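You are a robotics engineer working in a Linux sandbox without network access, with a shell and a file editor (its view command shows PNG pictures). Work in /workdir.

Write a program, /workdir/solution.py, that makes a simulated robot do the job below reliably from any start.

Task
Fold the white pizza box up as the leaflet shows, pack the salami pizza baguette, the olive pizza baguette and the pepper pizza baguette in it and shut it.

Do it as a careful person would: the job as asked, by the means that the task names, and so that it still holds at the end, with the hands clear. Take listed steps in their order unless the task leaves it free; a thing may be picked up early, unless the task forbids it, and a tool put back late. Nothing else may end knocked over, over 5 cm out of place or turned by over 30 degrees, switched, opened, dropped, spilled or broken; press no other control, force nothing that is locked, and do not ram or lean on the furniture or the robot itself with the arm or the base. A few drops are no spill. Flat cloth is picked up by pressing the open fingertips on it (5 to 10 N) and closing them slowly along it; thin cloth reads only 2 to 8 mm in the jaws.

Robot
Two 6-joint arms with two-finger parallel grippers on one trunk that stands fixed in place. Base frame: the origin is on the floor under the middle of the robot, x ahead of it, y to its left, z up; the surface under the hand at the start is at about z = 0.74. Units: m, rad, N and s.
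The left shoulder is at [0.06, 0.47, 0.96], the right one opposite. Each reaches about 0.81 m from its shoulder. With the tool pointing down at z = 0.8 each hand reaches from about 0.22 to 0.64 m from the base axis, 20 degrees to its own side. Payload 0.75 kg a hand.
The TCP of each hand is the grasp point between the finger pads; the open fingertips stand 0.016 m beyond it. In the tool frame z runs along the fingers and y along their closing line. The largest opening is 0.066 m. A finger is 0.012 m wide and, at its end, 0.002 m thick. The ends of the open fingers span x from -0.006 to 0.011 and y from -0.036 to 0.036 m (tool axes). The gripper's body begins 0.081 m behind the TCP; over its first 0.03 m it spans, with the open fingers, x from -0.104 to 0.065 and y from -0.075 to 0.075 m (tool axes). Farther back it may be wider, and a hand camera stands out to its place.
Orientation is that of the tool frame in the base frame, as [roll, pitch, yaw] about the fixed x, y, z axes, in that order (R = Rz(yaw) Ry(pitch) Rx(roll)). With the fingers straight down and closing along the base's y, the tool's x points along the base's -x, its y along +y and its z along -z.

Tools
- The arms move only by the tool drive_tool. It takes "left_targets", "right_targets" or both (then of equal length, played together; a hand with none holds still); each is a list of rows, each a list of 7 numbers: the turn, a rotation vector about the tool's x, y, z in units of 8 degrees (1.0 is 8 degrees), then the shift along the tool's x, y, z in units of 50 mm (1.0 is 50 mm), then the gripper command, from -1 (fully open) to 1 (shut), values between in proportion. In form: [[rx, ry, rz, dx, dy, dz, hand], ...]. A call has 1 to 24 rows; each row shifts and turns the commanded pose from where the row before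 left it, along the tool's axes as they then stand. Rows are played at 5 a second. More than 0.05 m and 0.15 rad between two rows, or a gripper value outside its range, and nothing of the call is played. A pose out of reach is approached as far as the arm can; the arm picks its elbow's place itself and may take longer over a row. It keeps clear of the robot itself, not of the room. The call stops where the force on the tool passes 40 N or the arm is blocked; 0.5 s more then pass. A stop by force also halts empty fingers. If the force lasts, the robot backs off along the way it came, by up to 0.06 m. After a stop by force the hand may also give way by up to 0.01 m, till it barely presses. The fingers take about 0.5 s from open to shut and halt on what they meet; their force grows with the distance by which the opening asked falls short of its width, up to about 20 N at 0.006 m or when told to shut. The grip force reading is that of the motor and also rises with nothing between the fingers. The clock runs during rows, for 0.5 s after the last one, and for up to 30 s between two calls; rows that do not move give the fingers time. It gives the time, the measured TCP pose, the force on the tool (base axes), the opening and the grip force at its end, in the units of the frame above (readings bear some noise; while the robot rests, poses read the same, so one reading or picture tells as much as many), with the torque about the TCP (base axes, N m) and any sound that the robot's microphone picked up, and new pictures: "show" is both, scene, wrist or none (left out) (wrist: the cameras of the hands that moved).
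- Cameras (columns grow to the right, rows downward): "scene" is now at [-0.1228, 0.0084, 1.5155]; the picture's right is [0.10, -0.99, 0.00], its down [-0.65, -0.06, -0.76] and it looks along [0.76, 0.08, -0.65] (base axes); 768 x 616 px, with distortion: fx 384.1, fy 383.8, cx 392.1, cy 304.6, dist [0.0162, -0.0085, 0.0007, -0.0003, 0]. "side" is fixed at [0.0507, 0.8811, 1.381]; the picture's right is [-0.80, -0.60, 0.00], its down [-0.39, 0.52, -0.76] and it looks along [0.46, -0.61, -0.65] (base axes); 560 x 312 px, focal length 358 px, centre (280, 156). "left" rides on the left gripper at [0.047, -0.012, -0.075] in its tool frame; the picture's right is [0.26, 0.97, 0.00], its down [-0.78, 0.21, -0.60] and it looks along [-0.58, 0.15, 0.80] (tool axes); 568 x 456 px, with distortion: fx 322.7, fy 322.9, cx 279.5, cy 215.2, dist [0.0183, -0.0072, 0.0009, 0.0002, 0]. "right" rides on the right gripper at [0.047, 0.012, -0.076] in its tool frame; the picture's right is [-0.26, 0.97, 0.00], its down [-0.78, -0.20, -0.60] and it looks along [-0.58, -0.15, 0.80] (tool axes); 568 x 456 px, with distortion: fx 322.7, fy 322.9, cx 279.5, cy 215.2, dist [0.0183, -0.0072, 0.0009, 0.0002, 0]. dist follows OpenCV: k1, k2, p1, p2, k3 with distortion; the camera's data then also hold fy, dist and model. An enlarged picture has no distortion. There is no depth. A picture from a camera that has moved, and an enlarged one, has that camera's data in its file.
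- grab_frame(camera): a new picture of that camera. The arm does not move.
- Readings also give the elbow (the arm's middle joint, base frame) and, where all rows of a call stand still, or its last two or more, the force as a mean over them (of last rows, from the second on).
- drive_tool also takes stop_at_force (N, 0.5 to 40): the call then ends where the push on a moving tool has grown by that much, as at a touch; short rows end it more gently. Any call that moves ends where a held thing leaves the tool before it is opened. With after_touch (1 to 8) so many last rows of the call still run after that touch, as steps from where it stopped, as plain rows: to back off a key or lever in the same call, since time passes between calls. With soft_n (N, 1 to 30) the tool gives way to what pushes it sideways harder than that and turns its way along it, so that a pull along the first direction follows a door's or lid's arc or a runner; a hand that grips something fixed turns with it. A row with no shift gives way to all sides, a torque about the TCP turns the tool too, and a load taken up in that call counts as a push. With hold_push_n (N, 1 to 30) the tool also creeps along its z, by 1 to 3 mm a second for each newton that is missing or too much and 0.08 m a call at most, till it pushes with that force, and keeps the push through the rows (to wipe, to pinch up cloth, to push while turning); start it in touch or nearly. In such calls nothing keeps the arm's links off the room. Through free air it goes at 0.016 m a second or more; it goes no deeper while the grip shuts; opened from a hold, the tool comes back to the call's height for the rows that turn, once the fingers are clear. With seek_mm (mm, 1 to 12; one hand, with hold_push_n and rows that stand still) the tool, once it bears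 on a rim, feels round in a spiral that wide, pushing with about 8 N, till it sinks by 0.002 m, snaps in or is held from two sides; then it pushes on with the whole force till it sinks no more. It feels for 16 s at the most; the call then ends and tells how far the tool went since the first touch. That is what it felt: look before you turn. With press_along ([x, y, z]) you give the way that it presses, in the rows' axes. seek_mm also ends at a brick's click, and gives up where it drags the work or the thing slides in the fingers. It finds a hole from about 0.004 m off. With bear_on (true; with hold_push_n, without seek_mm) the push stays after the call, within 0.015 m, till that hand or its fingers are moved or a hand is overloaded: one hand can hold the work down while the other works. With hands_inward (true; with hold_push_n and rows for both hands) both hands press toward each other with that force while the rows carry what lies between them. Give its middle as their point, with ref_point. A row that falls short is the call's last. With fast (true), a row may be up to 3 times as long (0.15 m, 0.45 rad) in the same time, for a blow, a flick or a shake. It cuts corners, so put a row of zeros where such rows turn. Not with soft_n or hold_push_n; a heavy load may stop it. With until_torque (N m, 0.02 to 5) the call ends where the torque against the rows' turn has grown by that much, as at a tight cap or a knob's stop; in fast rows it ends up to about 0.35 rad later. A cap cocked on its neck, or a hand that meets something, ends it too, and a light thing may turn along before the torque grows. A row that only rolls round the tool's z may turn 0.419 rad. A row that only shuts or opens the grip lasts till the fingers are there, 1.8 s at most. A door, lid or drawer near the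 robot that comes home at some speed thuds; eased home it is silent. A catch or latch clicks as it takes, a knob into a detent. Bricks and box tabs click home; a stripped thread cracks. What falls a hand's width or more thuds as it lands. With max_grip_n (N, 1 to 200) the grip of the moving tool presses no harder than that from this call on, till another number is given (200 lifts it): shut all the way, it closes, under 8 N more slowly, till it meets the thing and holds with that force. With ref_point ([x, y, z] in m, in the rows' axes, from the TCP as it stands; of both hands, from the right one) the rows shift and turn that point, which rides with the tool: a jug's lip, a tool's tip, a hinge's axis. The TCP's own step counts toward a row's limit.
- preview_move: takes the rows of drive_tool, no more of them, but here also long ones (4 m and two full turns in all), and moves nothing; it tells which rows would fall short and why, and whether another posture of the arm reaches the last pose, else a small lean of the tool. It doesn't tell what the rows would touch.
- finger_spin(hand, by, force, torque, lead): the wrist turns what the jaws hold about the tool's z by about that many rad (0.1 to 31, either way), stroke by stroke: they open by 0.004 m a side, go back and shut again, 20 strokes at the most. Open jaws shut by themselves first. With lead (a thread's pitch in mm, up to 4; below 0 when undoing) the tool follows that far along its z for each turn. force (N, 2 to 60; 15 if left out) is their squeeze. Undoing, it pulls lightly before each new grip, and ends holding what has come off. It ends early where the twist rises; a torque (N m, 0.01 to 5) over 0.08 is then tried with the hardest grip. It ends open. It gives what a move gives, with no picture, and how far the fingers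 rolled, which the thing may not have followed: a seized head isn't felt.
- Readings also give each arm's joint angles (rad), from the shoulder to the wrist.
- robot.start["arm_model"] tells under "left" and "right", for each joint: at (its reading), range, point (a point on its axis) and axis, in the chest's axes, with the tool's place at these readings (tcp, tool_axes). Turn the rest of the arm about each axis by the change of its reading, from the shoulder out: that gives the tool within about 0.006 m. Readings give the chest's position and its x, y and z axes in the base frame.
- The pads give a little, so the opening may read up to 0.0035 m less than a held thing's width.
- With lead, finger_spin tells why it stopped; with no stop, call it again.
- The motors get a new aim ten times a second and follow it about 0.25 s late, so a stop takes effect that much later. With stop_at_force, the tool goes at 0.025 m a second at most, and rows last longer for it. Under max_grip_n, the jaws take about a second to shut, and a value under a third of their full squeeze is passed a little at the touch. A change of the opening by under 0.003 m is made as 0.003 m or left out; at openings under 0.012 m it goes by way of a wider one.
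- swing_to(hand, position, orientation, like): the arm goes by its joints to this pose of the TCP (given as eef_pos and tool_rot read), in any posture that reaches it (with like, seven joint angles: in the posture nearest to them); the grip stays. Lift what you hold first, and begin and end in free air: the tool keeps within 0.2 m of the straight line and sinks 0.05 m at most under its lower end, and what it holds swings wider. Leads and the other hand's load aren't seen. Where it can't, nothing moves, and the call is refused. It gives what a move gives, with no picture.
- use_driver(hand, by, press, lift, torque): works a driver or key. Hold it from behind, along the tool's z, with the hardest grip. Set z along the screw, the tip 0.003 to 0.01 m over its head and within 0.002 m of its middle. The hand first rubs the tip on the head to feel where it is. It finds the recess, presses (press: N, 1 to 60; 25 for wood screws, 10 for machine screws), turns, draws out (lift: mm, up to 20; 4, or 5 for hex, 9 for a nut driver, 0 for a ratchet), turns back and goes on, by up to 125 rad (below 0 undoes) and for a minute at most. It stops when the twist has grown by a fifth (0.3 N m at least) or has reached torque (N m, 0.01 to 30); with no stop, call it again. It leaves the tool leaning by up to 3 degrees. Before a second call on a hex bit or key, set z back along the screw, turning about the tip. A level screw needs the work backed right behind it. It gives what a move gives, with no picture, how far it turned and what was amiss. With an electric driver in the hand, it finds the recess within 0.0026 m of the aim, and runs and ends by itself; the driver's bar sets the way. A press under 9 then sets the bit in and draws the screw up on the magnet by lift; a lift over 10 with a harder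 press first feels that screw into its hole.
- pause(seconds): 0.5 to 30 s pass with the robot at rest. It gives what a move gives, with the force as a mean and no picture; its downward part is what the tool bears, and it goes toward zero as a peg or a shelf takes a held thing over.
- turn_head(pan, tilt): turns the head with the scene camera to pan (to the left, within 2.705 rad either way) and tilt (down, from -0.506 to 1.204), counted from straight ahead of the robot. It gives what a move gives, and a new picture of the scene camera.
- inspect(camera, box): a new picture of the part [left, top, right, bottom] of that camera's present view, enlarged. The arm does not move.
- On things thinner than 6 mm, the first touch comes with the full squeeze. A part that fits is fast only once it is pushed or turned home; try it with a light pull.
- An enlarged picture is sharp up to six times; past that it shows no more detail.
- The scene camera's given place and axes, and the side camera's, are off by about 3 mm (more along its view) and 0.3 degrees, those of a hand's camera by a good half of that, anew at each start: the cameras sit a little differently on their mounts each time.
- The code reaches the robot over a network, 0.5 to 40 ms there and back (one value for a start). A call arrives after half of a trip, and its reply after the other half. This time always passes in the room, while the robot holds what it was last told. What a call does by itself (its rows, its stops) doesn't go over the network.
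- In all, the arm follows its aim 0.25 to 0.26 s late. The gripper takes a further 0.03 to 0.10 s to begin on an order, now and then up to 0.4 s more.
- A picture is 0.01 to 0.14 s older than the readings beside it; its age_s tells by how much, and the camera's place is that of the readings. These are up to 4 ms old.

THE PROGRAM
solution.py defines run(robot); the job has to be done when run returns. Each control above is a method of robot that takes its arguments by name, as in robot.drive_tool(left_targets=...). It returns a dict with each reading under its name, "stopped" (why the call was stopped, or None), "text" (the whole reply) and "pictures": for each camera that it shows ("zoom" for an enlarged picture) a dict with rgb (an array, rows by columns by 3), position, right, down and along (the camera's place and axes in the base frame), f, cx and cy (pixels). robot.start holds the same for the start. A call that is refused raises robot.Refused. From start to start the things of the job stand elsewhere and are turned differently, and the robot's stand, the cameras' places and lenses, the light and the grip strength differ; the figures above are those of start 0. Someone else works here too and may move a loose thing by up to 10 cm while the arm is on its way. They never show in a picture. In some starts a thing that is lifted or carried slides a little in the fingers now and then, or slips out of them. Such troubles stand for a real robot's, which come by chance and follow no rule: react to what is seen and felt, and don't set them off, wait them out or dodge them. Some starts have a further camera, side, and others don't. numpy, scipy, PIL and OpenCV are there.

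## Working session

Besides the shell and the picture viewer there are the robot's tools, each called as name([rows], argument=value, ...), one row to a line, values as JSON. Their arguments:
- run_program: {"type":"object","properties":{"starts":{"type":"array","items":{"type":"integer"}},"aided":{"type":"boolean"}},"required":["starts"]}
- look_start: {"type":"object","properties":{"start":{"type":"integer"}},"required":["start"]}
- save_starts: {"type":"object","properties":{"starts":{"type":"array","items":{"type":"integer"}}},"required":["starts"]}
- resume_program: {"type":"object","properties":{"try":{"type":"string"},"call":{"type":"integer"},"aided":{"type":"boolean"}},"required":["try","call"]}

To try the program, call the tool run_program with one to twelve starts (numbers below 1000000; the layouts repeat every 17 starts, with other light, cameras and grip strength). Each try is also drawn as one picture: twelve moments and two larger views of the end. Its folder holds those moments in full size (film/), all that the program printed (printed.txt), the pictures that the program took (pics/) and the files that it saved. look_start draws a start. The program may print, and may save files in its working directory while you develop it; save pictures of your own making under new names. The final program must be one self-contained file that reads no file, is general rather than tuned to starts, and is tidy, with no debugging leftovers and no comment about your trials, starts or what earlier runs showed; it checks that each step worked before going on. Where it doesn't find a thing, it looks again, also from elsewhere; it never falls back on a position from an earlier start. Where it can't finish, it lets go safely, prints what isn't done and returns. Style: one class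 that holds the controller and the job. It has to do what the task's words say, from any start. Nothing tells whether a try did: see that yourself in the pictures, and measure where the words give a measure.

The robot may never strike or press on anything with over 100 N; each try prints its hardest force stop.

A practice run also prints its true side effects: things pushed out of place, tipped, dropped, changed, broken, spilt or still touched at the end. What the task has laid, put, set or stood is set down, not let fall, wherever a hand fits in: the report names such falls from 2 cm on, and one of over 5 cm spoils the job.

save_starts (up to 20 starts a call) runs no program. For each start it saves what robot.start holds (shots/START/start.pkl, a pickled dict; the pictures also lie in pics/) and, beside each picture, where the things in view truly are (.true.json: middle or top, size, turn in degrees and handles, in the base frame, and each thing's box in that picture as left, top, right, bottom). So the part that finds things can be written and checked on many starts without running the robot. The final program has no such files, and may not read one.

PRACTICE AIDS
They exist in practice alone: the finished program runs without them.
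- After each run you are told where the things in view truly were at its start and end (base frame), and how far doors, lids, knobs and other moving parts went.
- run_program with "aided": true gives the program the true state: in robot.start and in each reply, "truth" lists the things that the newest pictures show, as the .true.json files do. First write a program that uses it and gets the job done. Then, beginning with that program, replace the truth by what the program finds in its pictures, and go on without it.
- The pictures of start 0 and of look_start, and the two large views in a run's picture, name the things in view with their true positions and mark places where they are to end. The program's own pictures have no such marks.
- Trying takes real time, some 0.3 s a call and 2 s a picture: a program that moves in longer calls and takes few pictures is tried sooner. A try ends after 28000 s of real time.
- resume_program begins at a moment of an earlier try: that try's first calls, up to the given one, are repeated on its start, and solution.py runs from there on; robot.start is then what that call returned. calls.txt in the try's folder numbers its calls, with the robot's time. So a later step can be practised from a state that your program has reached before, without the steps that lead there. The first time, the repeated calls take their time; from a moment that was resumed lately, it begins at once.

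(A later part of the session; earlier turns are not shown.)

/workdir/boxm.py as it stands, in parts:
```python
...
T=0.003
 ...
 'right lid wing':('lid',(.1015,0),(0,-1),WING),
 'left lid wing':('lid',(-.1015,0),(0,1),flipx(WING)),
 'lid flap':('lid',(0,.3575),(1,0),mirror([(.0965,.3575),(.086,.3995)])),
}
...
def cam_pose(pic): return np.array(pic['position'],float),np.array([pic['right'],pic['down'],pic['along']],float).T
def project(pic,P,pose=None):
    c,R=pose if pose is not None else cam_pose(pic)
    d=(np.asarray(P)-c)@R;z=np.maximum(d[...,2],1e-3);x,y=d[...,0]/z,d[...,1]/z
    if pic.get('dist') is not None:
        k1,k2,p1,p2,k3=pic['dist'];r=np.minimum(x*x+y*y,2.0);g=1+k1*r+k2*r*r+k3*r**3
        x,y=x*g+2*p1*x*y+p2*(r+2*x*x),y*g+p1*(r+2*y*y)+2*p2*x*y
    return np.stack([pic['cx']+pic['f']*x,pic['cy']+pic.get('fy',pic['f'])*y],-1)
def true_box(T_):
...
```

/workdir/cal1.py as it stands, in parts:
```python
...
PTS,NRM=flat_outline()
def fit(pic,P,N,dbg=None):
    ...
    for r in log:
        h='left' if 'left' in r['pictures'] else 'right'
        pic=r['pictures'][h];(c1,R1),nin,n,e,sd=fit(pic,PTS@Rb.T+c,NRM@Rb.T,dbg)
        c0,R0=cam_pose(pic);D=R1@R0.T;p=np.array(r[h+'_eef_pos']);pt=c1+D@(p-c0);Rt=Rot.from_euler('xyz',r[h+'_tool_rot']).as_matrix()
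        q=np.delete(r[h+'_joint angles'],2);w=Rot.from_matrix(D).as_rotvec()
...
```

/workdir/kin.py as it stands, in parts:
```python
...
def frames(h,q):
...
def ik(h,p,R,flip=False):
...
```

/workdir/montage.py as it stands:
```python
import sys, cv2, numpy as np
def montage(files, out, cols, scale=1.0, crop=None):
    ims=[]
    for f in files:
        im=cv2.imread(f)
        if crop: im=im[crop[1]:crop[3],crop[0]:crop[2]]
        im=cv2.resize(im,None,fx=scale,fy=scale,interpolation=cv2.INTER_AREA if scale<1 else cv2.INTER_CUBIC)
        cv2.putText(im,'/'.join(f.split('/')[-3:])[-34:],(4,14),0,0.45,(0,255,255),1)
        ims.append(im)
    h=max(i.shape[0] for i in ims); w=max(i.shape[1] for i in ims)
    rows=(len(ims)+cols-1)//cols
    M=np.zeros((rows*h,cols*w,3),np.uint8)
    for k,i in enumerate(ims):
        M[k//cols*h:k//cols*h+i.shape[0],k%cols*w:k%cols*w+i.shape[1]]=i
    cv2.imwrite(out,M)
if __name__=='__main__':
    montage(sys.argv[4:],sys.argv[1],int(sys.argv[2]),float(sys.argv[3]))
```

run_program(starts=[2], aided=true)

```text
start 2: the program ran to its end; ended at 94 s after 58 calls; force stops 0; side effects: pizza carton is still touched; picture: runs/005_start2/film.png
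truly, at the start (base frame, m): white pizza box middle [0.461, 0.281, 0.741], turned -3.0 degrees; salami pizza baguette middle [0.536, -0.107, 0.754], turned 87.0 degrees; white pizza box inside top [0.461, 0.283, 0.743], turned -3.0 degrees; olive pizza baguette middle [0.456, -0.097, 0.754], turned 85.0 degrees; pepper pizza baguette middle [0.377, -0.086, 0.754], turned 83.0 degrees; white pizza box left side middle [0.33, 0.287, 0.741], turned to 0.0 degrees (shut 90.0, open 0.0); white pizza box front wall middle [0.455, 0.15, 0.741], turned to -0.0 degrees (shut 90.0, open 0.0); white pizza box left front ear middle [0.324, 0.155, 0.741], turned to -0.0 degrees (shut 90.0, open 0.0); white pizza box wall top middle [0.454, 0.122, 0.741], turned to -0.0 degrees (shut 90.0, open 0.0); white pizza box left back ear middle [0.336, 0.418, 0.741], turned to 0.0 degrees (shut 90.0, open 0.0); white pizza box back wall middle [0.467, 0.412, 0.741], turned to 0.0 degrees (shut 90.0, open 0.0); baking tray middle [0.456, -0.097, 0.746], turned 85.0 degrees; white pizza box inner wall middle [0.453, 0.095, 0.741], turned to 0.0 degrees (shut 90.0, open 0.0); white pizza box right side middle [0.592, 0.275, 0.741], turned to 0.0 degrees (shut 90.0, open 0.0); white pizza box right front ear middle [0.586, 0.143, 0.741], turned to -0.0 degrees (shut 90.0, open 0.0); white pizza box right back ear middle [0.598, 0.406, 0.741], turned to 0.0 degrees (shut 90.0, open 0.0)
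truly, at the end (base frame, m): white pizza box middle [0.466, 0.275, 0.741], turned -3.0 degrees; salami pizza baguette middle [0.536, -0.107, 0.754], turned 87.0 degrees; white pizza box inside top [0.466, 0.277, 0.743], turned -3.0 degrees; olive pizza baguette middle [0.456, -0.097, 0.754], turned 85.0 degrees; pepper pizza baguette middle [0.377, -0.086, 0.754], turned 83.0 degrees; white pizza box right side middle [0.597, 0.269, 0.742], turned to 0.2 degrees (shut 90.0, open 0.0); white pizza box right back ear middle [0.602, 0.4, 0.742], turned to 0.2 degrees (shut 90.0, open 0.0); white pizza box right front ear middle [0.591, 0.137, 0.742], turned to 0.1 degrees (shut 90.0, open 0.0); white pizza box front wall middle [0.46, 0.144, 0.742], turned to 0.0 degrees (shut 90.0, open 0.0); white pizza box back wall middle [0.471, 0.406, 0.741], turned to 0.0 degrees (shut 90.0, open 0.0); white pizza box wall top middle [0.458, 0.116, 0.742], turned to -0.0 degrees (shut 90.0, open 0.0); white pizza box inner wall middle [0.457, 0.089, 0.742], turned to -0.0 degrees (shut 90.0, open 0.0); white pizza box left side middle [0.335, 0.281, 0.742], turned to 0.2 degrees (shut 90.0, open 0.0); white pizza box left back ear middle [0.341, 0.412, 0.742], turned to 0.1 degrees (shut 90.0, open 0.0); white pizza box left front ear middle [0.329, 0.149, 0.742], turned to 0.1 degrees (shut 90.0, open 0.0); white pizza box right lid wing middle [0.598, 0.53, 0.742], turned to 0.1 degrees (shut 90.0, open 0.0)
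truly, parts that move: white pizza box left side turns from 90 (shut) to 0 (open) degrees: 0 at the start, 0 to 0.2 on the way, 0.2 at the end; white pizza box front wall turns from 90 (shut) to 0 (open) degrees: -0 at the start, -0 to -0 on the way, 0 at the end; white pizza box left front ear turns from 90 (shut) to 0 (open) degrees: -0 at the start, -0 to 0.1 on the way, 0.1 at the end; white pizza box wall top turns from 90 (shut) to 0 (open) degrees: -0 at the start, -0 to -0 on the way, -0 at the end; white pizza box left back ear turns from 90 (shut) to 0 (open) degrees: 0 at the start, 0 to 0.1 on the way, 0.1 at the end; white pizza box back wall turns from 90 (shut) to 0 (open) degrees: 0 at the start, 0 to 0 on the way, 0 at the end; white pizza box inner wall turns from 90 (shut) to 0 (open) degrees: 0 at the start, 0 to 0 on the way, -0 at the end; white pizza box right side turns from 90 (shut) to 0 (open) degrees: 0 at the start, 0 to 0.2 on the way, 0.2 at the end
real 63.943241119384766
```

```bash
cd /workdir; cat > id1.py <<'E'
import pickle,sys,kin,numpy as np
np.set_printoptions(precision=2,suppress=True,linewidth=170)
log=pickle.load(open(sys.argv[1],'rb'));h='left'
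E=[];Tau=[];Q=[];tags=[]
for tag,(p,R),r in log:
    q=np.delete(r[h+'_joint angles'],2);qc=kin.ik(h,p,R)
    tau=kin.jac(h,q).T@np.r_[r[h+'_contact_force'],r[h+'_torque']]
    E.append(q-qc);Tau.append(tau);Q.append(q);tags.append(tag)
    if tag=='press':
        b=[t for t in r['truth'] if t['name']=='white pizza box']
        print((np.array(r[h+'_eef_pos'])-p)*1000,r[h+'_contact_force'],np.degrees(q-qc),tau,b and b[0]['centre'])
E=np.array(E);Tau=np.array(Tau);Q=np.array(Q);fr=np.array(tags)=='free'
def grav(q):
    p,R,a,o=kin.frames(h,q);z=np.array([0,0,1.])
    pts=[o[2],o[3],p];out=np.zeros((6,3))
    for j in range(6):
        for k,P in enumerate(pts):
            if k==0 and j>1: continue
            if k==1 and j>2: continue
            out[j,k]=np.cross(P-o[j],-z)@a[j]
    return out
G=np.array([grav(q) for q in Q])
for j in range(6):
    A=np.c_[Tau[:,j],G[:,j],np.ones(len(E))];x=np.linalg.lstsq(A,E[:,j],rcond=1e-6)[0]
    print(j,'kp %.1f'%(1/x[0]),'g',x[1:4]/x[0],'off deg %.2f'%np.degrees(x[4]),'res deg %.3f'%np.degrees(np.std(A@x-E[:,j])),'err sd %.2f'%np.degrees(E[fr,j].std()),'tau free',np.percentile(Tau[fr,j],[0,10,50,90,100]))
E
python3 id1.py runs/005_start2/id.pkl
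```

```text
[-3.5 -3.3  3.4] [-8.0, 3.5, 2.3] [ 0.34 -0.65  0.62  0.57  0.17 -0.01] [-0.21  0.73  2.71  0.02  2.04  0.05] [0.461, 0.281, 0.741]
[-3.1 -3.5  3.8] [-9.0, 4.3, 2.5] [ 0.34 -0.64  0.59  0.57  0.13 -0.01] [-0.4   0.92  3.11 -0.06  2.26  0.04] [0.461, 0.281, 0.741]
[-2.4 -3.7  4.1] [-7.3, 2.5, 4.2] [ 0.34 -0.67  0.49  0.57  0.1  -0.01] [ 0.12 -0.34  1.94  0.12  1.85  0.07] [0.461, 0.281, 0.741]
[-1.7 -3.9  9.1] [-12.9, 4.4, 10.2] [ 0.34 -1.23  0.51  0.57  0.4  -0.01] [ 0.32 -2.21  2.56  0.2   3.12  0.03] [0.462, 0.281, 0.741]
[ 0.2 -4.9 14. ] [-13.2, 5.3, 15.8] [ 0.34 -1.63  0.16  0.57  0.75 -0.01] [-0.06 -4.98  1.37  0.06  3.3   0.04] [0.464, 0.28, 0.741]
[  1.6 -14.8  14. ] [4.7, -5.7, 15.6] [ 1.13 -1.16 -0.76  1.09  0.74  0.33] [ 1.83 -9.07 -5.9   0.73 -0.88  0.07] [0.465, 0.28, 0.741]
[  3.4 -17.5  14.1] [9.5, -8.4, 12.4] [ 1.25 -1.08 -1.02  1.32  0.29  0.39] [ 2.22 -8.57 -7.11  1.04 -2.09  0.16] [0.467, 0.286, 0.741]
[ 4.7  0.9 14. ] [-14.0, 7.9, 13.3] [-0.41 -1.69  0.27  0.4   0.18 -0.58] [-1.27 -3.95  1.98 -0.34  3.01  0.  ] [0.468, 0.285, 0.741]
[ 6.4  3.9 14.3] [-11.2, 9.9, 12.1] [-0.67 -1.8   0.48  0.11 -0.26 -0.62] [-2.68 -3.84  1.48 -0.86  2.54 -0.05] [0.47, 0.278, 0.741]
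[ 6.9  2.6 14.3] [-11.2, 8.8, 11.6] [-0.58 -1.62  0.16  0.   -0.18 -0.53] [-2.01 -3.65  1.46 -0.7   2.51 -0.06] [0.471, 0.267, 0.741]
[  5.8 -14.9  14.3] [12.6, -10.5, 10.8] [ 1.02 -1.   -1.04  0.92 -0.17  0.22] [ 2.55 -8.66 -8.08  0.97 -2.93  0.09] [0.47, 0.27, 0.741]
[  1.8 -14.1  14.1] [-12.2, 0.5, 11.7] [ 0.95 -1.58  0.16  0.97 -0.56  0.15] [ 2.18 -4.18  0.65  0.76  1.99  0.04] [0.47, 0.27, 0.741]
[ -0.6 -13.3  14.1] [-15.8, 1.5, 13.3] [ 0.99 -1.72  0.48  1.09 -0.17  0.13] [ 2.44 -4.18  1.61  0.85  2.88  0.01] [0.471, 0.271, 0.741]
[  7.1 -13.1  14.3] [13.6, -10.2, 10.7] [ 0.68 -0.89 -1.27  1.09 -0.05 -0.18] [ 2.33 -8.79 -8.34  0.82 -3.1  -0.01] [0.471, 0.271, 0.741]
[  8.8 -11.3  14.3] [14.4, -8.2, 11.2] [ 0.46 -0.95 -1.36  0.97 -0.25 -0.34] [ 1.13 -9.01 -8.5   0.57 -3.12  0.06] [0.469, 0.273, 0.741]
[ 9.4 -9.1 14.2] [14.8, -7.0, 9.8] [ 0.3  -0.97 -1.24  0.8  -0.34 -0.5 ] [ 0.52 -8.21 -8.13  0.34 -3.08  0.  ] [0.466, 0.275, 0.741]
0 kp 205.5 g [0. 0. 0.] off deg 0.05 res deg 0.273 err sd 0.19 tau free [-2.36 -1.16  0.03  0.76  1.06]
1 kp 723.3 g [-148.07  117.6   -64.78] off deg 0.35 res deg 0.693 err sd 0.83 tau free [-1.84 -0.95  0.1   1.98  2.2 ]
2 kp 339.9 g [ -0.   -21.09  11.49] off deg 0.46 res deg 0.288 err sd 0.59 tau free [-3.25 -2.83  0.76  3.86  4.43]
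3 kp 116.3 g [-0.    0.   -2.65] off deg 0.35 res deg 0.352 err sd 0.34 tau free [-0.44 -0.29  0.04  0.4   0.71]
4 kp 8883.9 g [  0.     0.   767.46] off deg -0.01 res deg 0.367 err sd 0.42 tau free [-2.22 -2.03  0.15  2.87  3.44]
5 kp 16.7 g [ 0.  0. -0.] off deg -0.20 res deg 0.317 err sd 0.36 tau free [-0.09 -0.05 -0.    0.05  0.08]
```

```bash
cd /workdir
cat > dev.py <<'E'
import numpy as np, json, cv2, time, kin
from scipy.spatial.transform import Rotation as Rot
from boxm import *
np.set_printoptions(precision=1,suppress=True,linewidth=170)
DOWN=np.diag([-1.,1,-1])
def Rz(a): return Rot.from_euler('z',a,degrees=True).as_matrix()
def Ry(a): return Rot.from_euler('y',a,degrees=True).as_matrix()
def Rx(a): return Rot.from_euler('x',a,degrees=True).as_matrix()
def sind(a): return np.sin(np.radians(a))
def cosd(a): return np.cos(np.radians(a))
def V(*a): return np.array(a,float)
def grip(w): return float(np.clip(1-2*w/0.066,-1,1))
SHORT={'left side':'LS','right side':'RS','left front ear':'LF','right front ear':'RF','left back ear':'LB','right back ear':'RB','front wall':'FW','wall top':'WT','inner wall':'IW','back wall':'BW','lid':'LID','left lid wing':'LW','right lid wing':'RW','lid flap':'FL'}
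class Dev:
    def __init__(s,robot):
        s.r=robot; s.last=robot.start; s.cmd={}; s.g={}; s.T={}; s.bias={}; s.f=open('log.txt','w'); s.n=0
        s.cam=dict(robot.start.get('pictures') or {})
        for h in ('left','right'):
            s.cmd[h]=s.pose(h); s.bias[h]=(np.zeros(3),np.eye(3)); s.g[h]=grip(s.last[h+'_grip_width'])
        s.take(robot.start)
    def log(s,*a): print(*a,file=s.f,flush=True)
    def take(s,r):
        if 'left_eef_pos' in r: s.last=r
        for t in r.get('truth') or []: s.T[t['name']]=t
        s.seen=[t['name'] for t in r.get('truth') or []]
        for k,p in (r.get('pictures') or {}).items(): s.cam[k]=p
        return r
    def box(s): s.c,s.B=true_box({k:v for k,v in s.T.items() if k in s.seen or k=='white pizza box'}); return s.c,s.B
    def pose(s,h):
        return np.array(s.last[h+'_eef_pos']),Rot.from_euler('xyz',s.last[h+'_tool_rot']).as_matrix()
    def true(s,h):
        p,R=s.pose(h);b,D=s.bias[h];return p+b,D@R
    def rows(s,h,poses):
        p,R=s.cmd[h];out=[]
        for q,Q,g in poses:
            out.append([*(Rot.from_matrix(R.T@Q).as_rotvec()/np.radians(8)),*(R.T@(q-p)/0.05),g]);p,R=q,Q
            j=kin.ik(h,q,Q)
            if j is None or j[2]<0.3 or j[4]<0.15 or j[4]>2.15 or abs(j[5])>3.0 or j[1]>1.2: s.log('!! IK',h,q*1000,j if j is None else np.degrees(j))
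        s.cmd[h]=(p,R);s.g[h]=g
        return [[float(x) for x in r] for r in out]
    def interp(s,h,keys,step=0.03,astep=0.12):
        p,R=s.cmd[h];g0=s.g[h];out=[]
        for q,Q,g in keys:
            q=np.array(q,float);Q=R if Q is None else Q;g=g0 if g is None else g
            w=Rot.from_matrix(R.T@Q).as_rotvec()
            n=int(max(1,np.ceil(np.linalg.norm(q-p)/step),np.ceil(np.linalg.norm(w)/astep)))
            out+=[(p+(q-p)*k/n,R@Rot.from_rotvec(w*k/n).as_matrix(),g0+(g-g0)*k/n) for k in range(1,n+1)]
            p,R,g0=q,Q,g
        return out
    def play(s,h,poses,**kw):
        for i in range(0,len(poses),24):
            k=dict(kw)
            if i+24<len(poses): k.pop('show',None)
            s.take(s.r.drive_tool(**{h+'_targets':s.rows(h,poses[i:i+24])},**k))
            if s.last['stopped']:
                s.log('STOP',s.last['stopped'])
                s.cmd[h]=s.pose(h);break
        extra=[l for l in s.last['text'].split('\n') if not l.startswith(('left_','right_','time_s','chest','head pan','left joints','right joints','stops so'))]
        if extra: s.log('   text:',extra)
        return s.last
    def go(s,h,q,Q=None,g=None,step=0.03,**kw): return s.play(h,s.interp(h,[(q,Q,g)],step),**kw)
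    # box frame: P is the point `pt` of the tool (default: middle of the finger ends)
    def tocmd(s,h,P,Q,pt=(0.002,0,0.016)):
        b,D=s.bias[h];R=s.B@Q;return s.c+s.B@np.array(P)-R@np.array(pt)-b,D.T@R
    def bpath(s,h,keys,pt=(0.002,0,0.016),step=0.03,astep=0.12,off=None,**kw):
        K=[]
        for P,Q,w in keys:
            p,R=s.tocmd(h,P,Q,pt)
            if off is not None: p=p+off[0];R=off[1]@R
            K.append((p,R,None if w is None else grip(w)))
        s.aim=s.tocmd(h,P,Q,pt)
        return s.play(h,s.interp(h,K,step,astep),**kw)
    def bgo(s,h,P,Q,w=None,fix=0,**kw):
        s.bpath(h,[(P,Q,w)],**kw)
        for i in range(fix): s.trim(h)
    def trim(s,h):
        p,R=s.pose(h);a,A=s.aim;c,C=s.cmd[h]
        s.go(h,c+(a-p),A@R.T@C)
    def off(s,h):
        p,R=s.pose(h);c,C=s.cmd[h];return c-p,C@R.T
    def tip(s,h,pt=(0.002,0,0.016)):
        p,R=s.true(h);return s.B.T@(p+R@np.array(pt)-s.c)
    def rep(s,tag='',h='left'):
        p,R=s.true(h);w=s.last[h+'_grip_width'];b=s.T['white pizza box']
        a=' '.join('%s %.0f'%(v,s.T['white pizza box '+k]['now']) for k,v in SHORT.items() if 'white pizza box '+k in s.seen and abs(s.T['white pizza box '+k]['now'])>0.5)
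        s.log(tag,'| t',s.last['time_s'],'y-',s.tip(h,(.002,-w/2,.016))*1000,'y+',s.tip(h,(.002,w/2,.016))*1000,'w %.1f'%(w*1000),'gf',s.last[h+'_gripper_force'],'lag',s.B.T@s.off(h)[0]*1000,'F',s.B.T@s.last[h+'_contact_force'],'| box',s.B.T@(np.array(b['centre'])-s.c)*1000,b['yaw'],b['tilt'],a)
    def zoom(s,P=(0,0,0.03),half=80,cam='scene'):
        u,v=project(s.cam[cam],s.c+s.B@np.array(P));H,W=s.cam[cam]['rgb'].shape[:2]
        u=np.clip(u,half,W-half);v=np.clip(v,half*.8,H-half*.8)
        return s.take(s.r.inspect(camera=cam,box=[int(u-half),int(v-half*.8),int(u+half),int(v+half*.8)]))['pictures']['zoom']
    def head(s,pan,tilt): s.take(s.r.turn_head(pan=pan,tilt=tilt))
    def grab(s,cam): return s.take(s.r.grab_frame(camera=cam))['pictures'][cam]
    def calib(s,h,keep=None):
        import cal1
        pic=s.grab(h);m=np.ones(len(cal1.PTS),bool) if keep is None else keep(cal1.PTS)
        (c1,R1),nin,n,e,sd=cal1.fit(pic,cal1.PTS[m]@s.B.T+s.c,cal1.NRM[m]@s.B.T)
        c0,R0=cam_pose(pic);D=R1@R0.T;p=s.pose(h)[0];s.bias[h]=(c1+D@(p-c0)-p,D)
        s.log('calib',nin,n,sd[:3]*1000,s.bias[h][0]*1000,Rot.from_matrix(D).as_rotvec(degrees=True))
E
cat > solution.py <<'E'
import sys; sys.path.insert(0,'/workdir')
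from dev import *
def run(robot):
    d=Dev(robot);h='left';d.box()
    d.head(0.45,0.9)
    d.go('right',[0.3,-0.35,1.05],DOWN)
    Q0=Rz(-90)@DOWN   # tool y = +X
    for sg in (1,-1):
        d.box()
        d.bgo(h,(sg*0.128,0,0.07),Q0,0.066)
        if sg==1: d.calib(h)
        Q=Ry(sg*4)@Q0; w=0.062
        ptB=lambda w:(0.002,sg*w/2,0.016); ptA=lambda w:(0.002,-sg*w/2,0.016)
        d.bgo(h,(sg*0.162,0,0.012),Q,w,pt=ptB(w),fix=2);d.rep('above')
        off=d.off(h)
        d.bpath(h,[((sg*0.162,0,-0.003),Q,w)],pt=ptB(w),off=off,step=0.005);d.rep('down');d.grab('left');d.zoom((sg*.1,0,0.03));d.rep('down')
        A=V(sg*0.102,0,0.003-0.005)
        for phi,w in [(-3,0.056),(0,0.052),(3,0.052),(8,0.052),(15,0.052),(25,0.052),(35,0.052),(45,0.051),(52,0.051)]:
            d.bpath(h,[(A,Ry(-sg*phi)@Q0,w)],pt=ptA(w+0.002),off=off,astep=0.05);d.rep('roll %d'%phi)
            if phi in (8,52): d.grab('left');d.zoom((sg*.1,0,0.03))
        d.bpath(h,[(A+[0,0,0.012],Ry(-sg*phi)@Q0,0.066)],pt=ptA(w),off=off);d.rep('open')
        d.bgo(h,(sg*0.11,0,0.10),Ry(-sg*20)@Q0,0.066);d.rep('away')
        d.take(robot.pause(seconds=5));d.rep('wait')
        d.zoom((0,0,0),100);d.rep()
E
```

```text
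(no output)
```

run_program(starts=[2], aided=true)

```text
start 2: the program ran to its end; ended at 56 s after 51 calls; force stops 0; side effects: pizza carton is still touched; picture: runs/006_start2/film.png
truly, at the start (base frame, m): white pizza box middle [0.461, 0.281, 0.741], turned -3.0 degrees; salami pizza baguette middle [0.536, -0.107, 0.754], turned 87.0 degrees; white pizza box inside top [0.461, 0.283, 0.743], turned -3.0 degrees; olive pizza baguette middle [0.456, -0.097, 0.754], turned 85.0 degrees; pepper pizza baguette middle [0.377, -0.086, 0.754], turned 83.0 degrees; white pizza box left side middle [0.33, 0.287, 0.741], turned to 0.0 degrees (shut 90.0, open 0.0); white pizza box front wall middle [0.455, 0.15, 0.741], turned to -0.0 degrees (shut 90.0, open 0.0); white pizza box left front ear middle [0.324, 0.155, 0.741], turned to -0.0 degrees (shut 90.0, open 0.0); white pizza box wall top middle [0.454, 0.122, 0.741], turned to -0.0 degrees (shut 90.0, open 0.0); white pizza box left back ear middle [0.336, 0.418, 0.741], turned to 0.0 degrees (shut 90.0, open 0.0); white pizza box back wall middle [0.467, 0.412, 0.741], turned to 0.0 degrees (shut 90.0, open 0.0); baking tray middle [0.456, -0.097, 0.746], turned 85.0 degrees; white pizza box inner wall middle [0.453, 0.095, 0.741], turned to 0.0 degrees (shut 90.0, open 0.0); white pizza box right side middle [0.592, 0.275, 0.741], turned to 0.0 degrees (shut 90.0, open 0.0); white pizza box right front ear middle [0.586, 0.143, 0.741], turned to -0.0 degrees (shut 90.0, open 0.0); white pizza box right back ear middle [0.598, 0.406, 0.741], turned to 0.0 degrees (shut 90.0, open 0.0)
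truly, at the end (base frame, m): white pizza box middle [0.454, 0.286, 0.873], turned -3.0 degrees; salami pizza baguette middle [0.536, -0.107, 0.754], turned 87.0 degrees; white pizza box inside top [0.453, 0.287, 0.874], turned -3.0 degrees; olive pizza baguette middle [0.456, -0.097, 0.754], turned 85.0 degrees; pepper pizza baguette middle [0.377, -0.086, 0.754], turned 83.0 degrees; white pizza box left side middle [0.347, 0.291, 0.798], turned to 6.8 degrees (shut 90.0, open 0.0); white pizza box left front ear middle [0.34, 0.158, 0.8], turned to 0.0 degrees (shut 90.0, open 0.0); white pizza box left back ear middle [0.354, 0.421, 0.798], turned to 0.1 degrees (shut 90.0, open 0.0); white pizza box front wall middle [0.447, 0.154, 0.874], turned to 0.0 degrees (shut 90.0, open 0.0); white pizza box back wall middle [0.462, 0.416, 0.871], turned to -3.9 degrees (shut 90.0, open 0.0); white pizza box wall top middle [0.446, 0.127, 0.874], turned to -0.0 degrees (shut 90.0, open 0.0); white pizza box inner wall middle [0.444, 0.099, 0.875], turned to -0.0 degrees (shut 90.0, open 0.0); white pizza box right side middle [0.56, 0.28, 0.95], turned to 0.1 degrees (shut 90.0, open 0.0); white pizza box left lid wing middle [0.379, 0.549, 0.787], turned to 0.2 degrees (shut 90.0, open 0.0); white pizza box right front ear middle [0.553, 0.148, 0.951], turned to 0.0 degrees (shut 90.0, open 0.0); white pizza box right back ear middle [0.567, 0.411, 0.949], turned to 0.1 degrees (shut 90.0, open 0.0)
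truly, parts that move: white pizza box left side turns from 90 (shut) to 0 (open) degrees: 0 at the start, 0 to 19.6 on the way, 6.8 at the end; white pizza box front wall turns from 90 (shut) to 0 (open) degrees: -0 at the start, -0 to 0.1 on the way, 0 at the end; white pizza box left front ear turns from 90 (shut) to 0 (open) degrees: -0 at the start, -0 to -0 on the way, 0 at the end; white pizza box wall top turns from 90 (shut) to 0 (open) degrees: -0 at the start, -0 to -0 on the way, -0 at the end; white pizza box left back ear turns from 90 (shut) to 0 (open) degrees: 0 at the start, 0 to 0.1 on the way, 0.1 at the end; white pizza box back wall turns from 90 (shut) to 0 (open) degrees: 0 at the start, -3.9 to 0.2 on the way, -3.9 at the end; white pizza box inner wall turns from 90 (shut) to 0 (open) degrees: 0 at the start, 0 to 0 on the way, -0 at the end; white pizza box right side turns from 90 (shut) to 0 (open) degrees: 0 at the start, 0 to 0.1 on the way, 0.1 at the end
```

```bash
cd /workdir; cat > last.sh <<'E'
#!/bin/bash
# usage: last.sh [cols] [scale] [first pic] [count]
R=$(ls -d runs/*/ | tail -1); cat $R/log.txt
python3 montage.py m1.png ${1:-4} ${2:-0.6} $(ls $R/pics/*.png | grep -v /000_ | grep -v scene | tail -n +${3:-1} | head -${4:-12})
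E
chmod +x last.sh; ./last.sh
```

```text
calib 124 130 [0.9 0.8 1.6] [-2.2 -0.4  3.7] [-0.1 -0.9 -1.3]
above | t 10.4 y- [99.6  0.4 11.5] y+ [161.5   0.4   7. ] w 62.0 gf 0.0 lag [-0.4  1.8  7.7] F [ 6.9 -2.9 -1.2] | box [ 0.  -0.2  1. ] -3.0 0 
down | t 11.5 y- [101.1   0.2  10.8] y+ [163.    0.3   6.6] w 62.0 gf 0.0 lag [-1.3  1.5 -1.8] F [ 3.8 -1.2  1.6] | box [ 0.  -0.2  1. ] -3.0 0 
down | t 11.5 y- [101.1   0.2  10.8] y+ [163.    0.3   6.6] w 62.0 gf 0.0 lag [-1.3  1.5 -1.8] F [ 3.8 -1.2  1.6] | box [ 0.  -0.2  1. ] -3.0 0 
roll -3 | t 12.3 y- [104.1   0.4   6.7] y+ [159.4   0.5   4. ] w 55.3 gf 0.0 lag [-1.1  1.3 -1.2] F [14.5 -5.2  7.1] | box [ 0.  -0.2  1. ] -3.0 0 
roll 0 | t 13.7 y- [104.4   0.3   6.6] y+ [156.3   0.4   6.9] w 51.9 gf 0.1 lag [-1.6  1.3 -1.1] F [16.6 -5.5  4.3] | box [ 0.  -0.2  1. ] -3.0 0 
roll 3 | t 14.7 y- [104.6   0.2   6.5] y+ [156.7   0.4   9.4] w 52.1 gf 0.0 lag [-2.   1.5 -0.9] F [14.4 -3.8  6. ] | box [ 0.  -0.2  1. ] -3.0 0 
roll 8 | t 15.8 y- [104.9   0.1   6.4] y+ [156.2   0.2  13.8] w 51.9 gf 0.0 lag [-2.1  1.6 -0.7] F [13.6 -4.4  4.8] | box [ 0.  -0.2  1. ] -3.0 0 
roll 15 | t 16.9 y- [104.6   0.4   6.5] y+ [154.9   0.5  20.3] w 52.1 gf 0.0 lag [-2.   1.3 -0.7] F [ 9.4 -3.1  6.4] | box [ 0.  -0.2  1. ] -3.0 0 
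roll 25 | t 18.2 y- [105.3   0.6   6.5] y+ [152.3   0.8  28.5] w 51.9 gf 0.0 lag [-2.7  1.2 -0.4] F [ 6.5 -3.1  6.5] | box [ 1.  -0.2  1. ] -2.0 0 
roll 35 | t 19.6 y- [107.2   1.    7.1] y+ [149.1   1.2  36.9] w 51.4 gf 0.1 lag [-4.3  0.9 -0.8] F [ 6.1 -4.   3.4] | box [ 1.  -0.2  1. ] -2.0 0 
roll 45 | t 20.9 y- [107.9   0.7   9.2] y+ [143.6   1.2  45.9] w 51.2 gf 0.1 lag [-5.3  0.9 -3. ] F [ 8.7 -1.5  0.6] | box [ 1.  -0.2  1. ] -3.0 0 
roll 52 | t 22.0 y- [105.9  -1.4  12.4] y+ [137.8  -0.9  53.7] w 52.2 gf 0.0 lag [-3.9  2.9 -6.4] F [ 2.6 -1.2  2.8] | box [ 0.  -0.2  1. ] -3.0 0 
open | t 23.3 y- [100.5  -0.2   9.7] y+ [140.   -0.1  61.6] w 65.2 gf 0.1 lag [-2.8  2.   2.3] F [ 8.4 -3.7 -3.8] | box [-3.1  1.7  1. ] -3.0 0 
away | t 24.9 y- [75.1  0.6 79.6] y+ [137.3   0.4 101.3] w 65.9 gf 0.0 lag [ 3.6 -0.4  9.5] F [-5.5  1.6 -1.8] | box [-11.3   5.3   1. ] -3.0 0 
wait | t 30.4 y- [76.2 -0.5 82.5] y+ [138.4  -0.4 104.2] w 65.9 gf 0.2 lag [2.5 0.5 6.6] F [-2.1  0.8 -1.9] | box [-11.3   5.3   1. ] -3.0 0 
 | t 30.4 y- [76.2 -0.5 82.5] y+ [138.4  -0.4 104.2] w 65.9 gf 0.2 lag [2.5 0.5 6.6] F [-2.1  0.8 -1.9] | box [-11.3   5.3   1. ] -3.0 0 
above | t 35.7 y- [-161.4   -0.5   11.4] y+ [-99.6  -0.4  16. ] w 62.0 gf 0.1 lag [-5.2  5.4 -5.4] F [ 1.9 -1.5  3.1] | box [-0.4  0.2  1. ] -3.0 0 
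down | t 36.8 y- [-160.8    0.8    2.5] y+ [-100.2    1.     6.8] w 60.8 gf 0.0 lag [ -5.8   4.5 -10.9] F [-5.5  2.6 21. ] | box [ 0.6 -0.8  1. ] -3.0 0 
down | t 36.8 y- [-160.8    0.8    2.5] y+ [-100.2    1.     6.8] w 60.8 gf 0.0 lag [ -5.8   4.5 -10.9] F [-5.5  2.6 21. ] | box [ 0.6 -0.8  1. ] -3.0 0 
roll -3 | t 38.1 y- [-156.6    0.8    2.9] y+ [-100.8    0.9    6.6] w 55.9 gf 0.1 lag [ -7.2   4.4 -13.7] F [-10.7   6.6  25.4] | box [ 0.6 -0.8  1. ] -3.0 0 
roll 0 | t 39.5 y- [-155.8    0.5    6.3] y+ [-100.6    0.6    6.9] w 55.2 gf 6.1 lag [ -5.8   4.8 -14.1] F [-14.3   8.   27.6] | box [ 0.6 -0.8  1. ] -3.0 0 LS 3
roll 3 | t 40.5 y- [-155.7    0.5    9. ] y+ [-100.5    0.6    6.9] w 55.2 gf 6.7 lag [ -5.9   4.8 -14. ] F [-11.5   6.3  24.8] | box [ 0.6 -0.8  1. ] -3.0 0 LS 6
roll 8 | t 41.4 y- [-155.     0.5   13.8] y+ [-100.7    0.5    7.1] w 54.7 gf 6.3 lag [ -5.9   4.8 -14.2] F [-11.    5.   24.9] | box [ 0.6 -0.8  1. ] -3.0 0 LS 12
roll 15 | t 42.6 y- [-153.4    0.4   21. ] y+ [-100.5    0.4    7.7] w 54.5 gf 4.9 lag [ -6.1   4.9 -14.8] F [-10.8   5.5  24.5] | box [ 0.6 -0.8  1. ] -3.0 0 LS 20
roll 25 | t 43.9 y- [-146.6    0.6   28.6] y+ [-100.6    0.5    8.3] w 50.3 gf 0.0 lag [ -7.8   4.8 -14.7] F [-6.8  3.6 23.9] | box [ 0.6 -0.8  1. ] -3.0 0 LS 7
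roll 35 | t 45.2 y- [-141.8    0.8   36.6] y+ [-100.2    0.7    8.7] w 50.1 gf 0.2 lag [ -8.1   4.6 -14.8] F [-4.8  2.4 22.9] | box [ 0.6 -0.8  1. ] -3.0 0 LS 7
roll 45 | t 46.5 y- [-135.5    0.8   44. ] y+ [-99.8   0.7   9.3] w 49.8 gf 0.0 lag [ -8.2   4.6 -15.5] F [-3.1  3.7 21.5] | box [ 0.6 -0.8  1. ] -3.0 0 LS 7
roll 52 | t 47.7 y- [-130.6    0.7   48.1] y+ [-99.5   0.9   9.2] w 49.8 gf 0.2 lag [ -8.4   4.6 -15.3] F [-1.2  1.1 21.3] | box [ 0.6 -0.8  1. ] -3.0 0 LS 7
open | t 49.0 y- [-137.2    0.6   59.2] y+ [-99.1   1.    9.1] w 62.9 gf 0.0 lag [-4.9  4.7 -9.3] F [ 5.2 -2.8 15.5] | box [ 0.6 -0.8  1. ] -3.0 0 LS 7
away | t 50.5 y- [-139.8   -0.6  105.1] y+ [-78.3  -0.5  81.3] w 65.9 gf 0.3 lag [-1.2  0.6  6.9] F [ 9.9 -2.8 -3. ] | box [ 10.7  -2.3 124. ] -3.0 30 LS 7 BW -4
wait | t 56.0 y- [-140.8    0.   104.9] y+ [-79.3   0.2  81.3] w 65.9 gf 0.1 lag [-0.2 -0.1  7. ] F [ 7.  -2.7 -3.2] | box [  3.6  -0.6 133. ] -3.0 36 LS 7 BW -4
 | t 56.0 y- [-140.8    0.   104.9] y+ [-79.3   0.2  81.3] w 65.9 gf 0.1 lag [-0.2 -0.1  7. ] F [ 7.  -2.7 -3.2] | box [  3.6  -0.6 133. ] -3.0 36 LS 7 BW -4
```

View /workdir/m1.png

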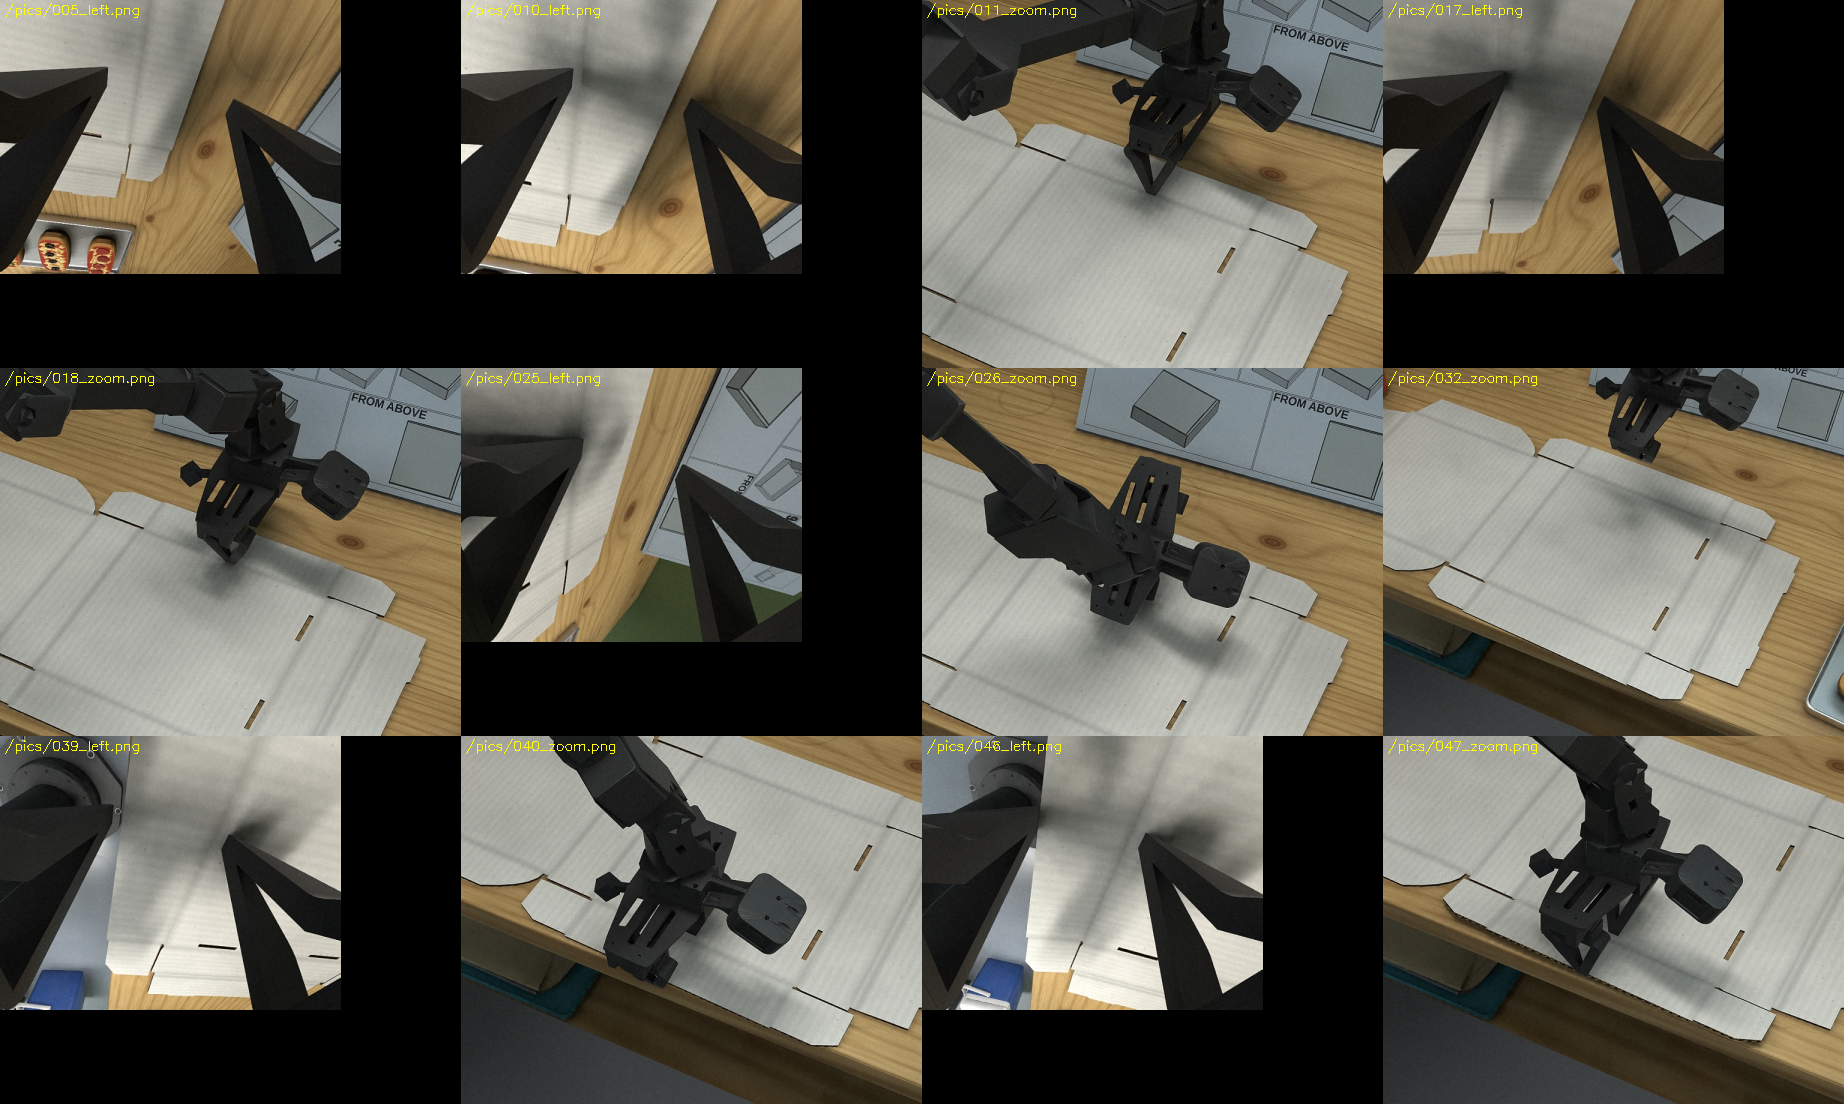

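```bash
cd /workdir; R=runs/006_start2; ls $R/film $R/pics/*.png | tail -22 | tr '\n' ' '; python3 montage.py m1.png 2 1.0 $(ls $R/pics/*.png | tail -3) $(ls $R/film/*|tail -1)
```

```text
runs/006_start2/pics/032_zoom.png runs/006_start2/pics/039_left.png runs/006_start2/pics/040_zoom.png runs/006_start2/pics/046_left.png runs/006_start2/pics/047_zoom.png runs/006_start2/pics/054_left.png runs/006_start2/pics/055_zoom.png runs/006_start2/pics/060_zoom.png  runs/006_start2/film: 00_0s.png 01_1s.png 02_7s.png 03_12s.png 04_18s.png 05_23s.png 06_30s.png 07_36s.png 08_41s.png 09_47s.png 10_56s.png 11_56s.png 
```

View /workdir/m1.png

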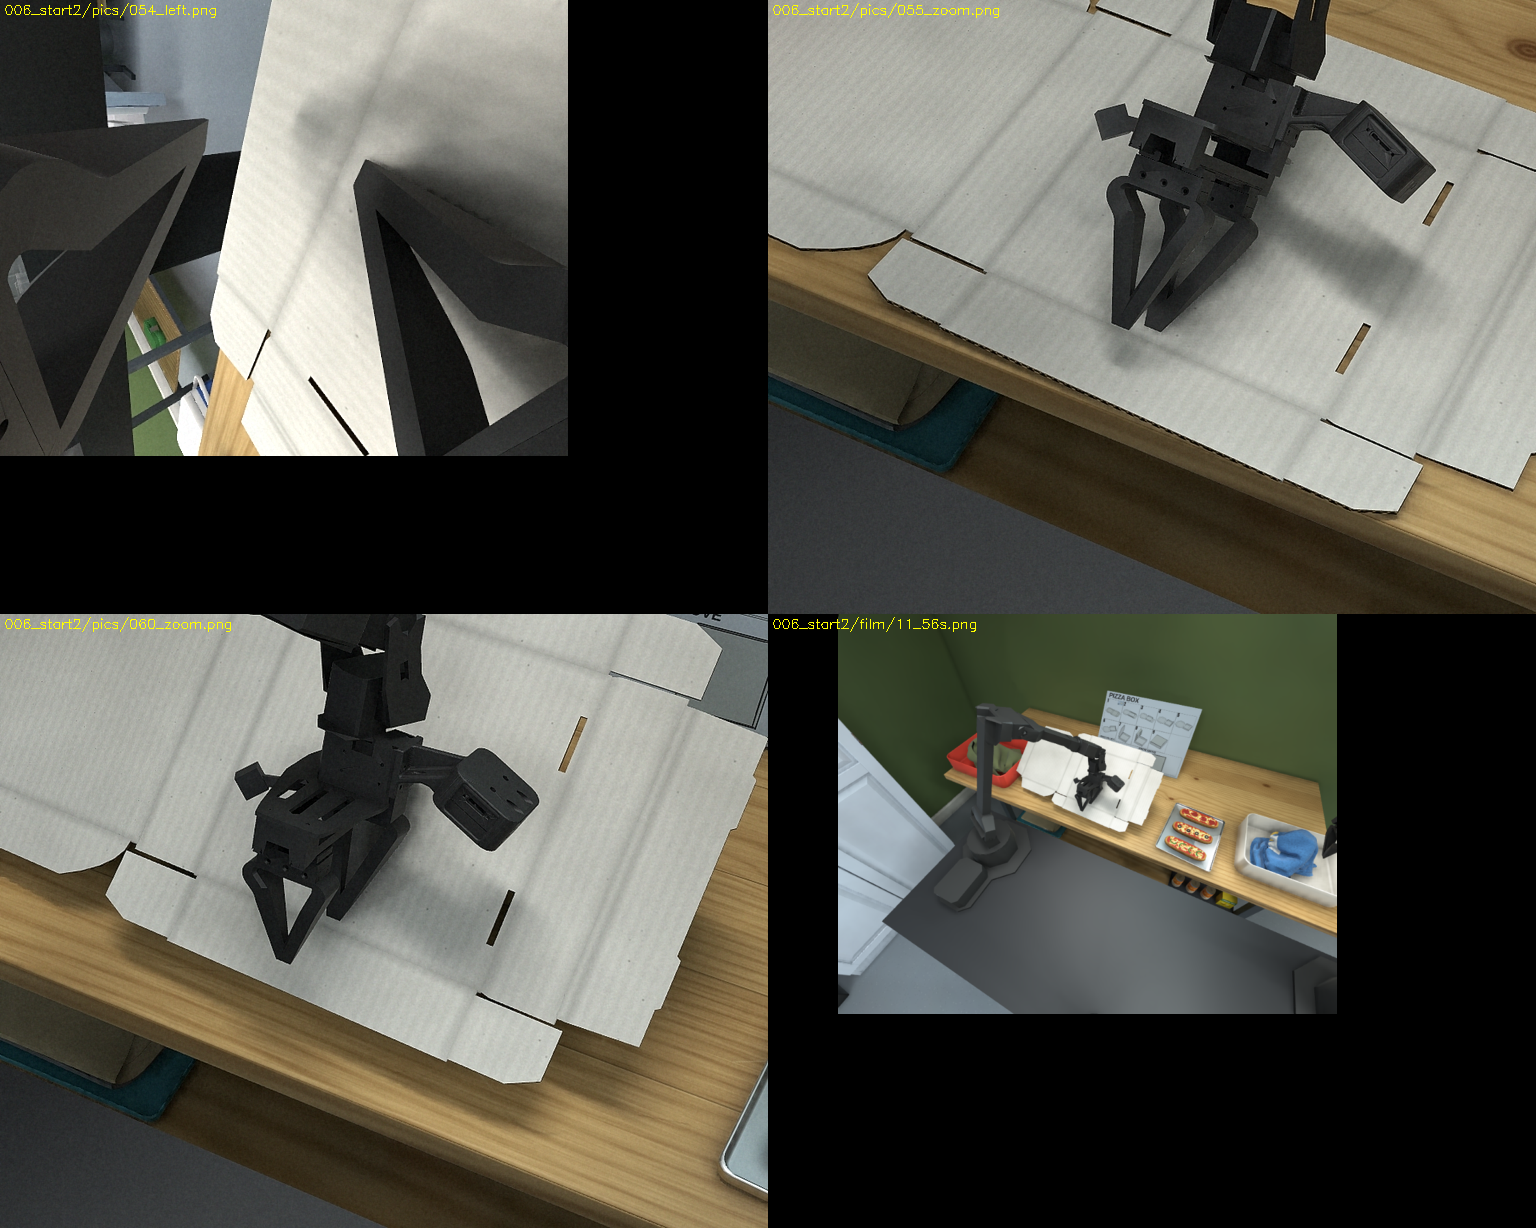

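```bash
cd /workdir; cat >> dev.py <<'E'
def touch(d,h,force=8,step=0.003,n=14):
    """lower until the upward force reading is `force`"""
    for i in range(n):
        f=d.last[h+'_contact_force'][2]
        if f>force-1 and i>0: break
        d.go(h,d.cmd[h][0]-[0,0,np.clip((force-f)/2000,0.001,step)])
Dev.touch=touch
def regulate(d,h,force=8,tol=2.5):
    f=d.last[h+'_contact_force'][2]
    if abs(f-force)>tol: return V(0,0,np.clip((f-force)/2500,-0.003,0.003))
    return V(0,0,0)
Dev.regulate=regulate
E
cat > solution.py <<'E'
import sys; sys.path.insert(0,'/workdir')
from dev import *
def run(robot):
    d=Dev(robot);h='left';d.box()
    d.head(0.45,0.9)
    d.go('right',[0.3,-0.35,1.05],DOWN)
    Q0=Rz(-90)@DOWN   # tool y = +X
    for F,phi in [(8,3),(8,25),(8,45),(8,52),(14,25),(14,45),(14,52),(22,25),(22,45),(22,52)]:
        d.box()
        pt=(0.002,0.025,0.016)
        d.bgo(h,(-0.05,0,0.03),Ry(phi)@Q0,0.05,pt=pt)
        d.bgo(h,(-0.05,0,0.008),Ry(phi)@Q0,0.05,pt=pt)
        d.touch(h,F);d.rep('press %d %d'%(F,phi))
        if F==8 and phi==52: d.grab('left');d.zoom((-0.05,0,0.02),50)
        d.go(h,d.cmd[h][0]+[0,0,0.05]);d.rep('   up')
        if d.T['white pizza box']['centre'][2]>0.745: d.zoom((-0.05,0,0.05),50);d.grab('left');d.grab('side');break
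E
```

```text
(no output)
```

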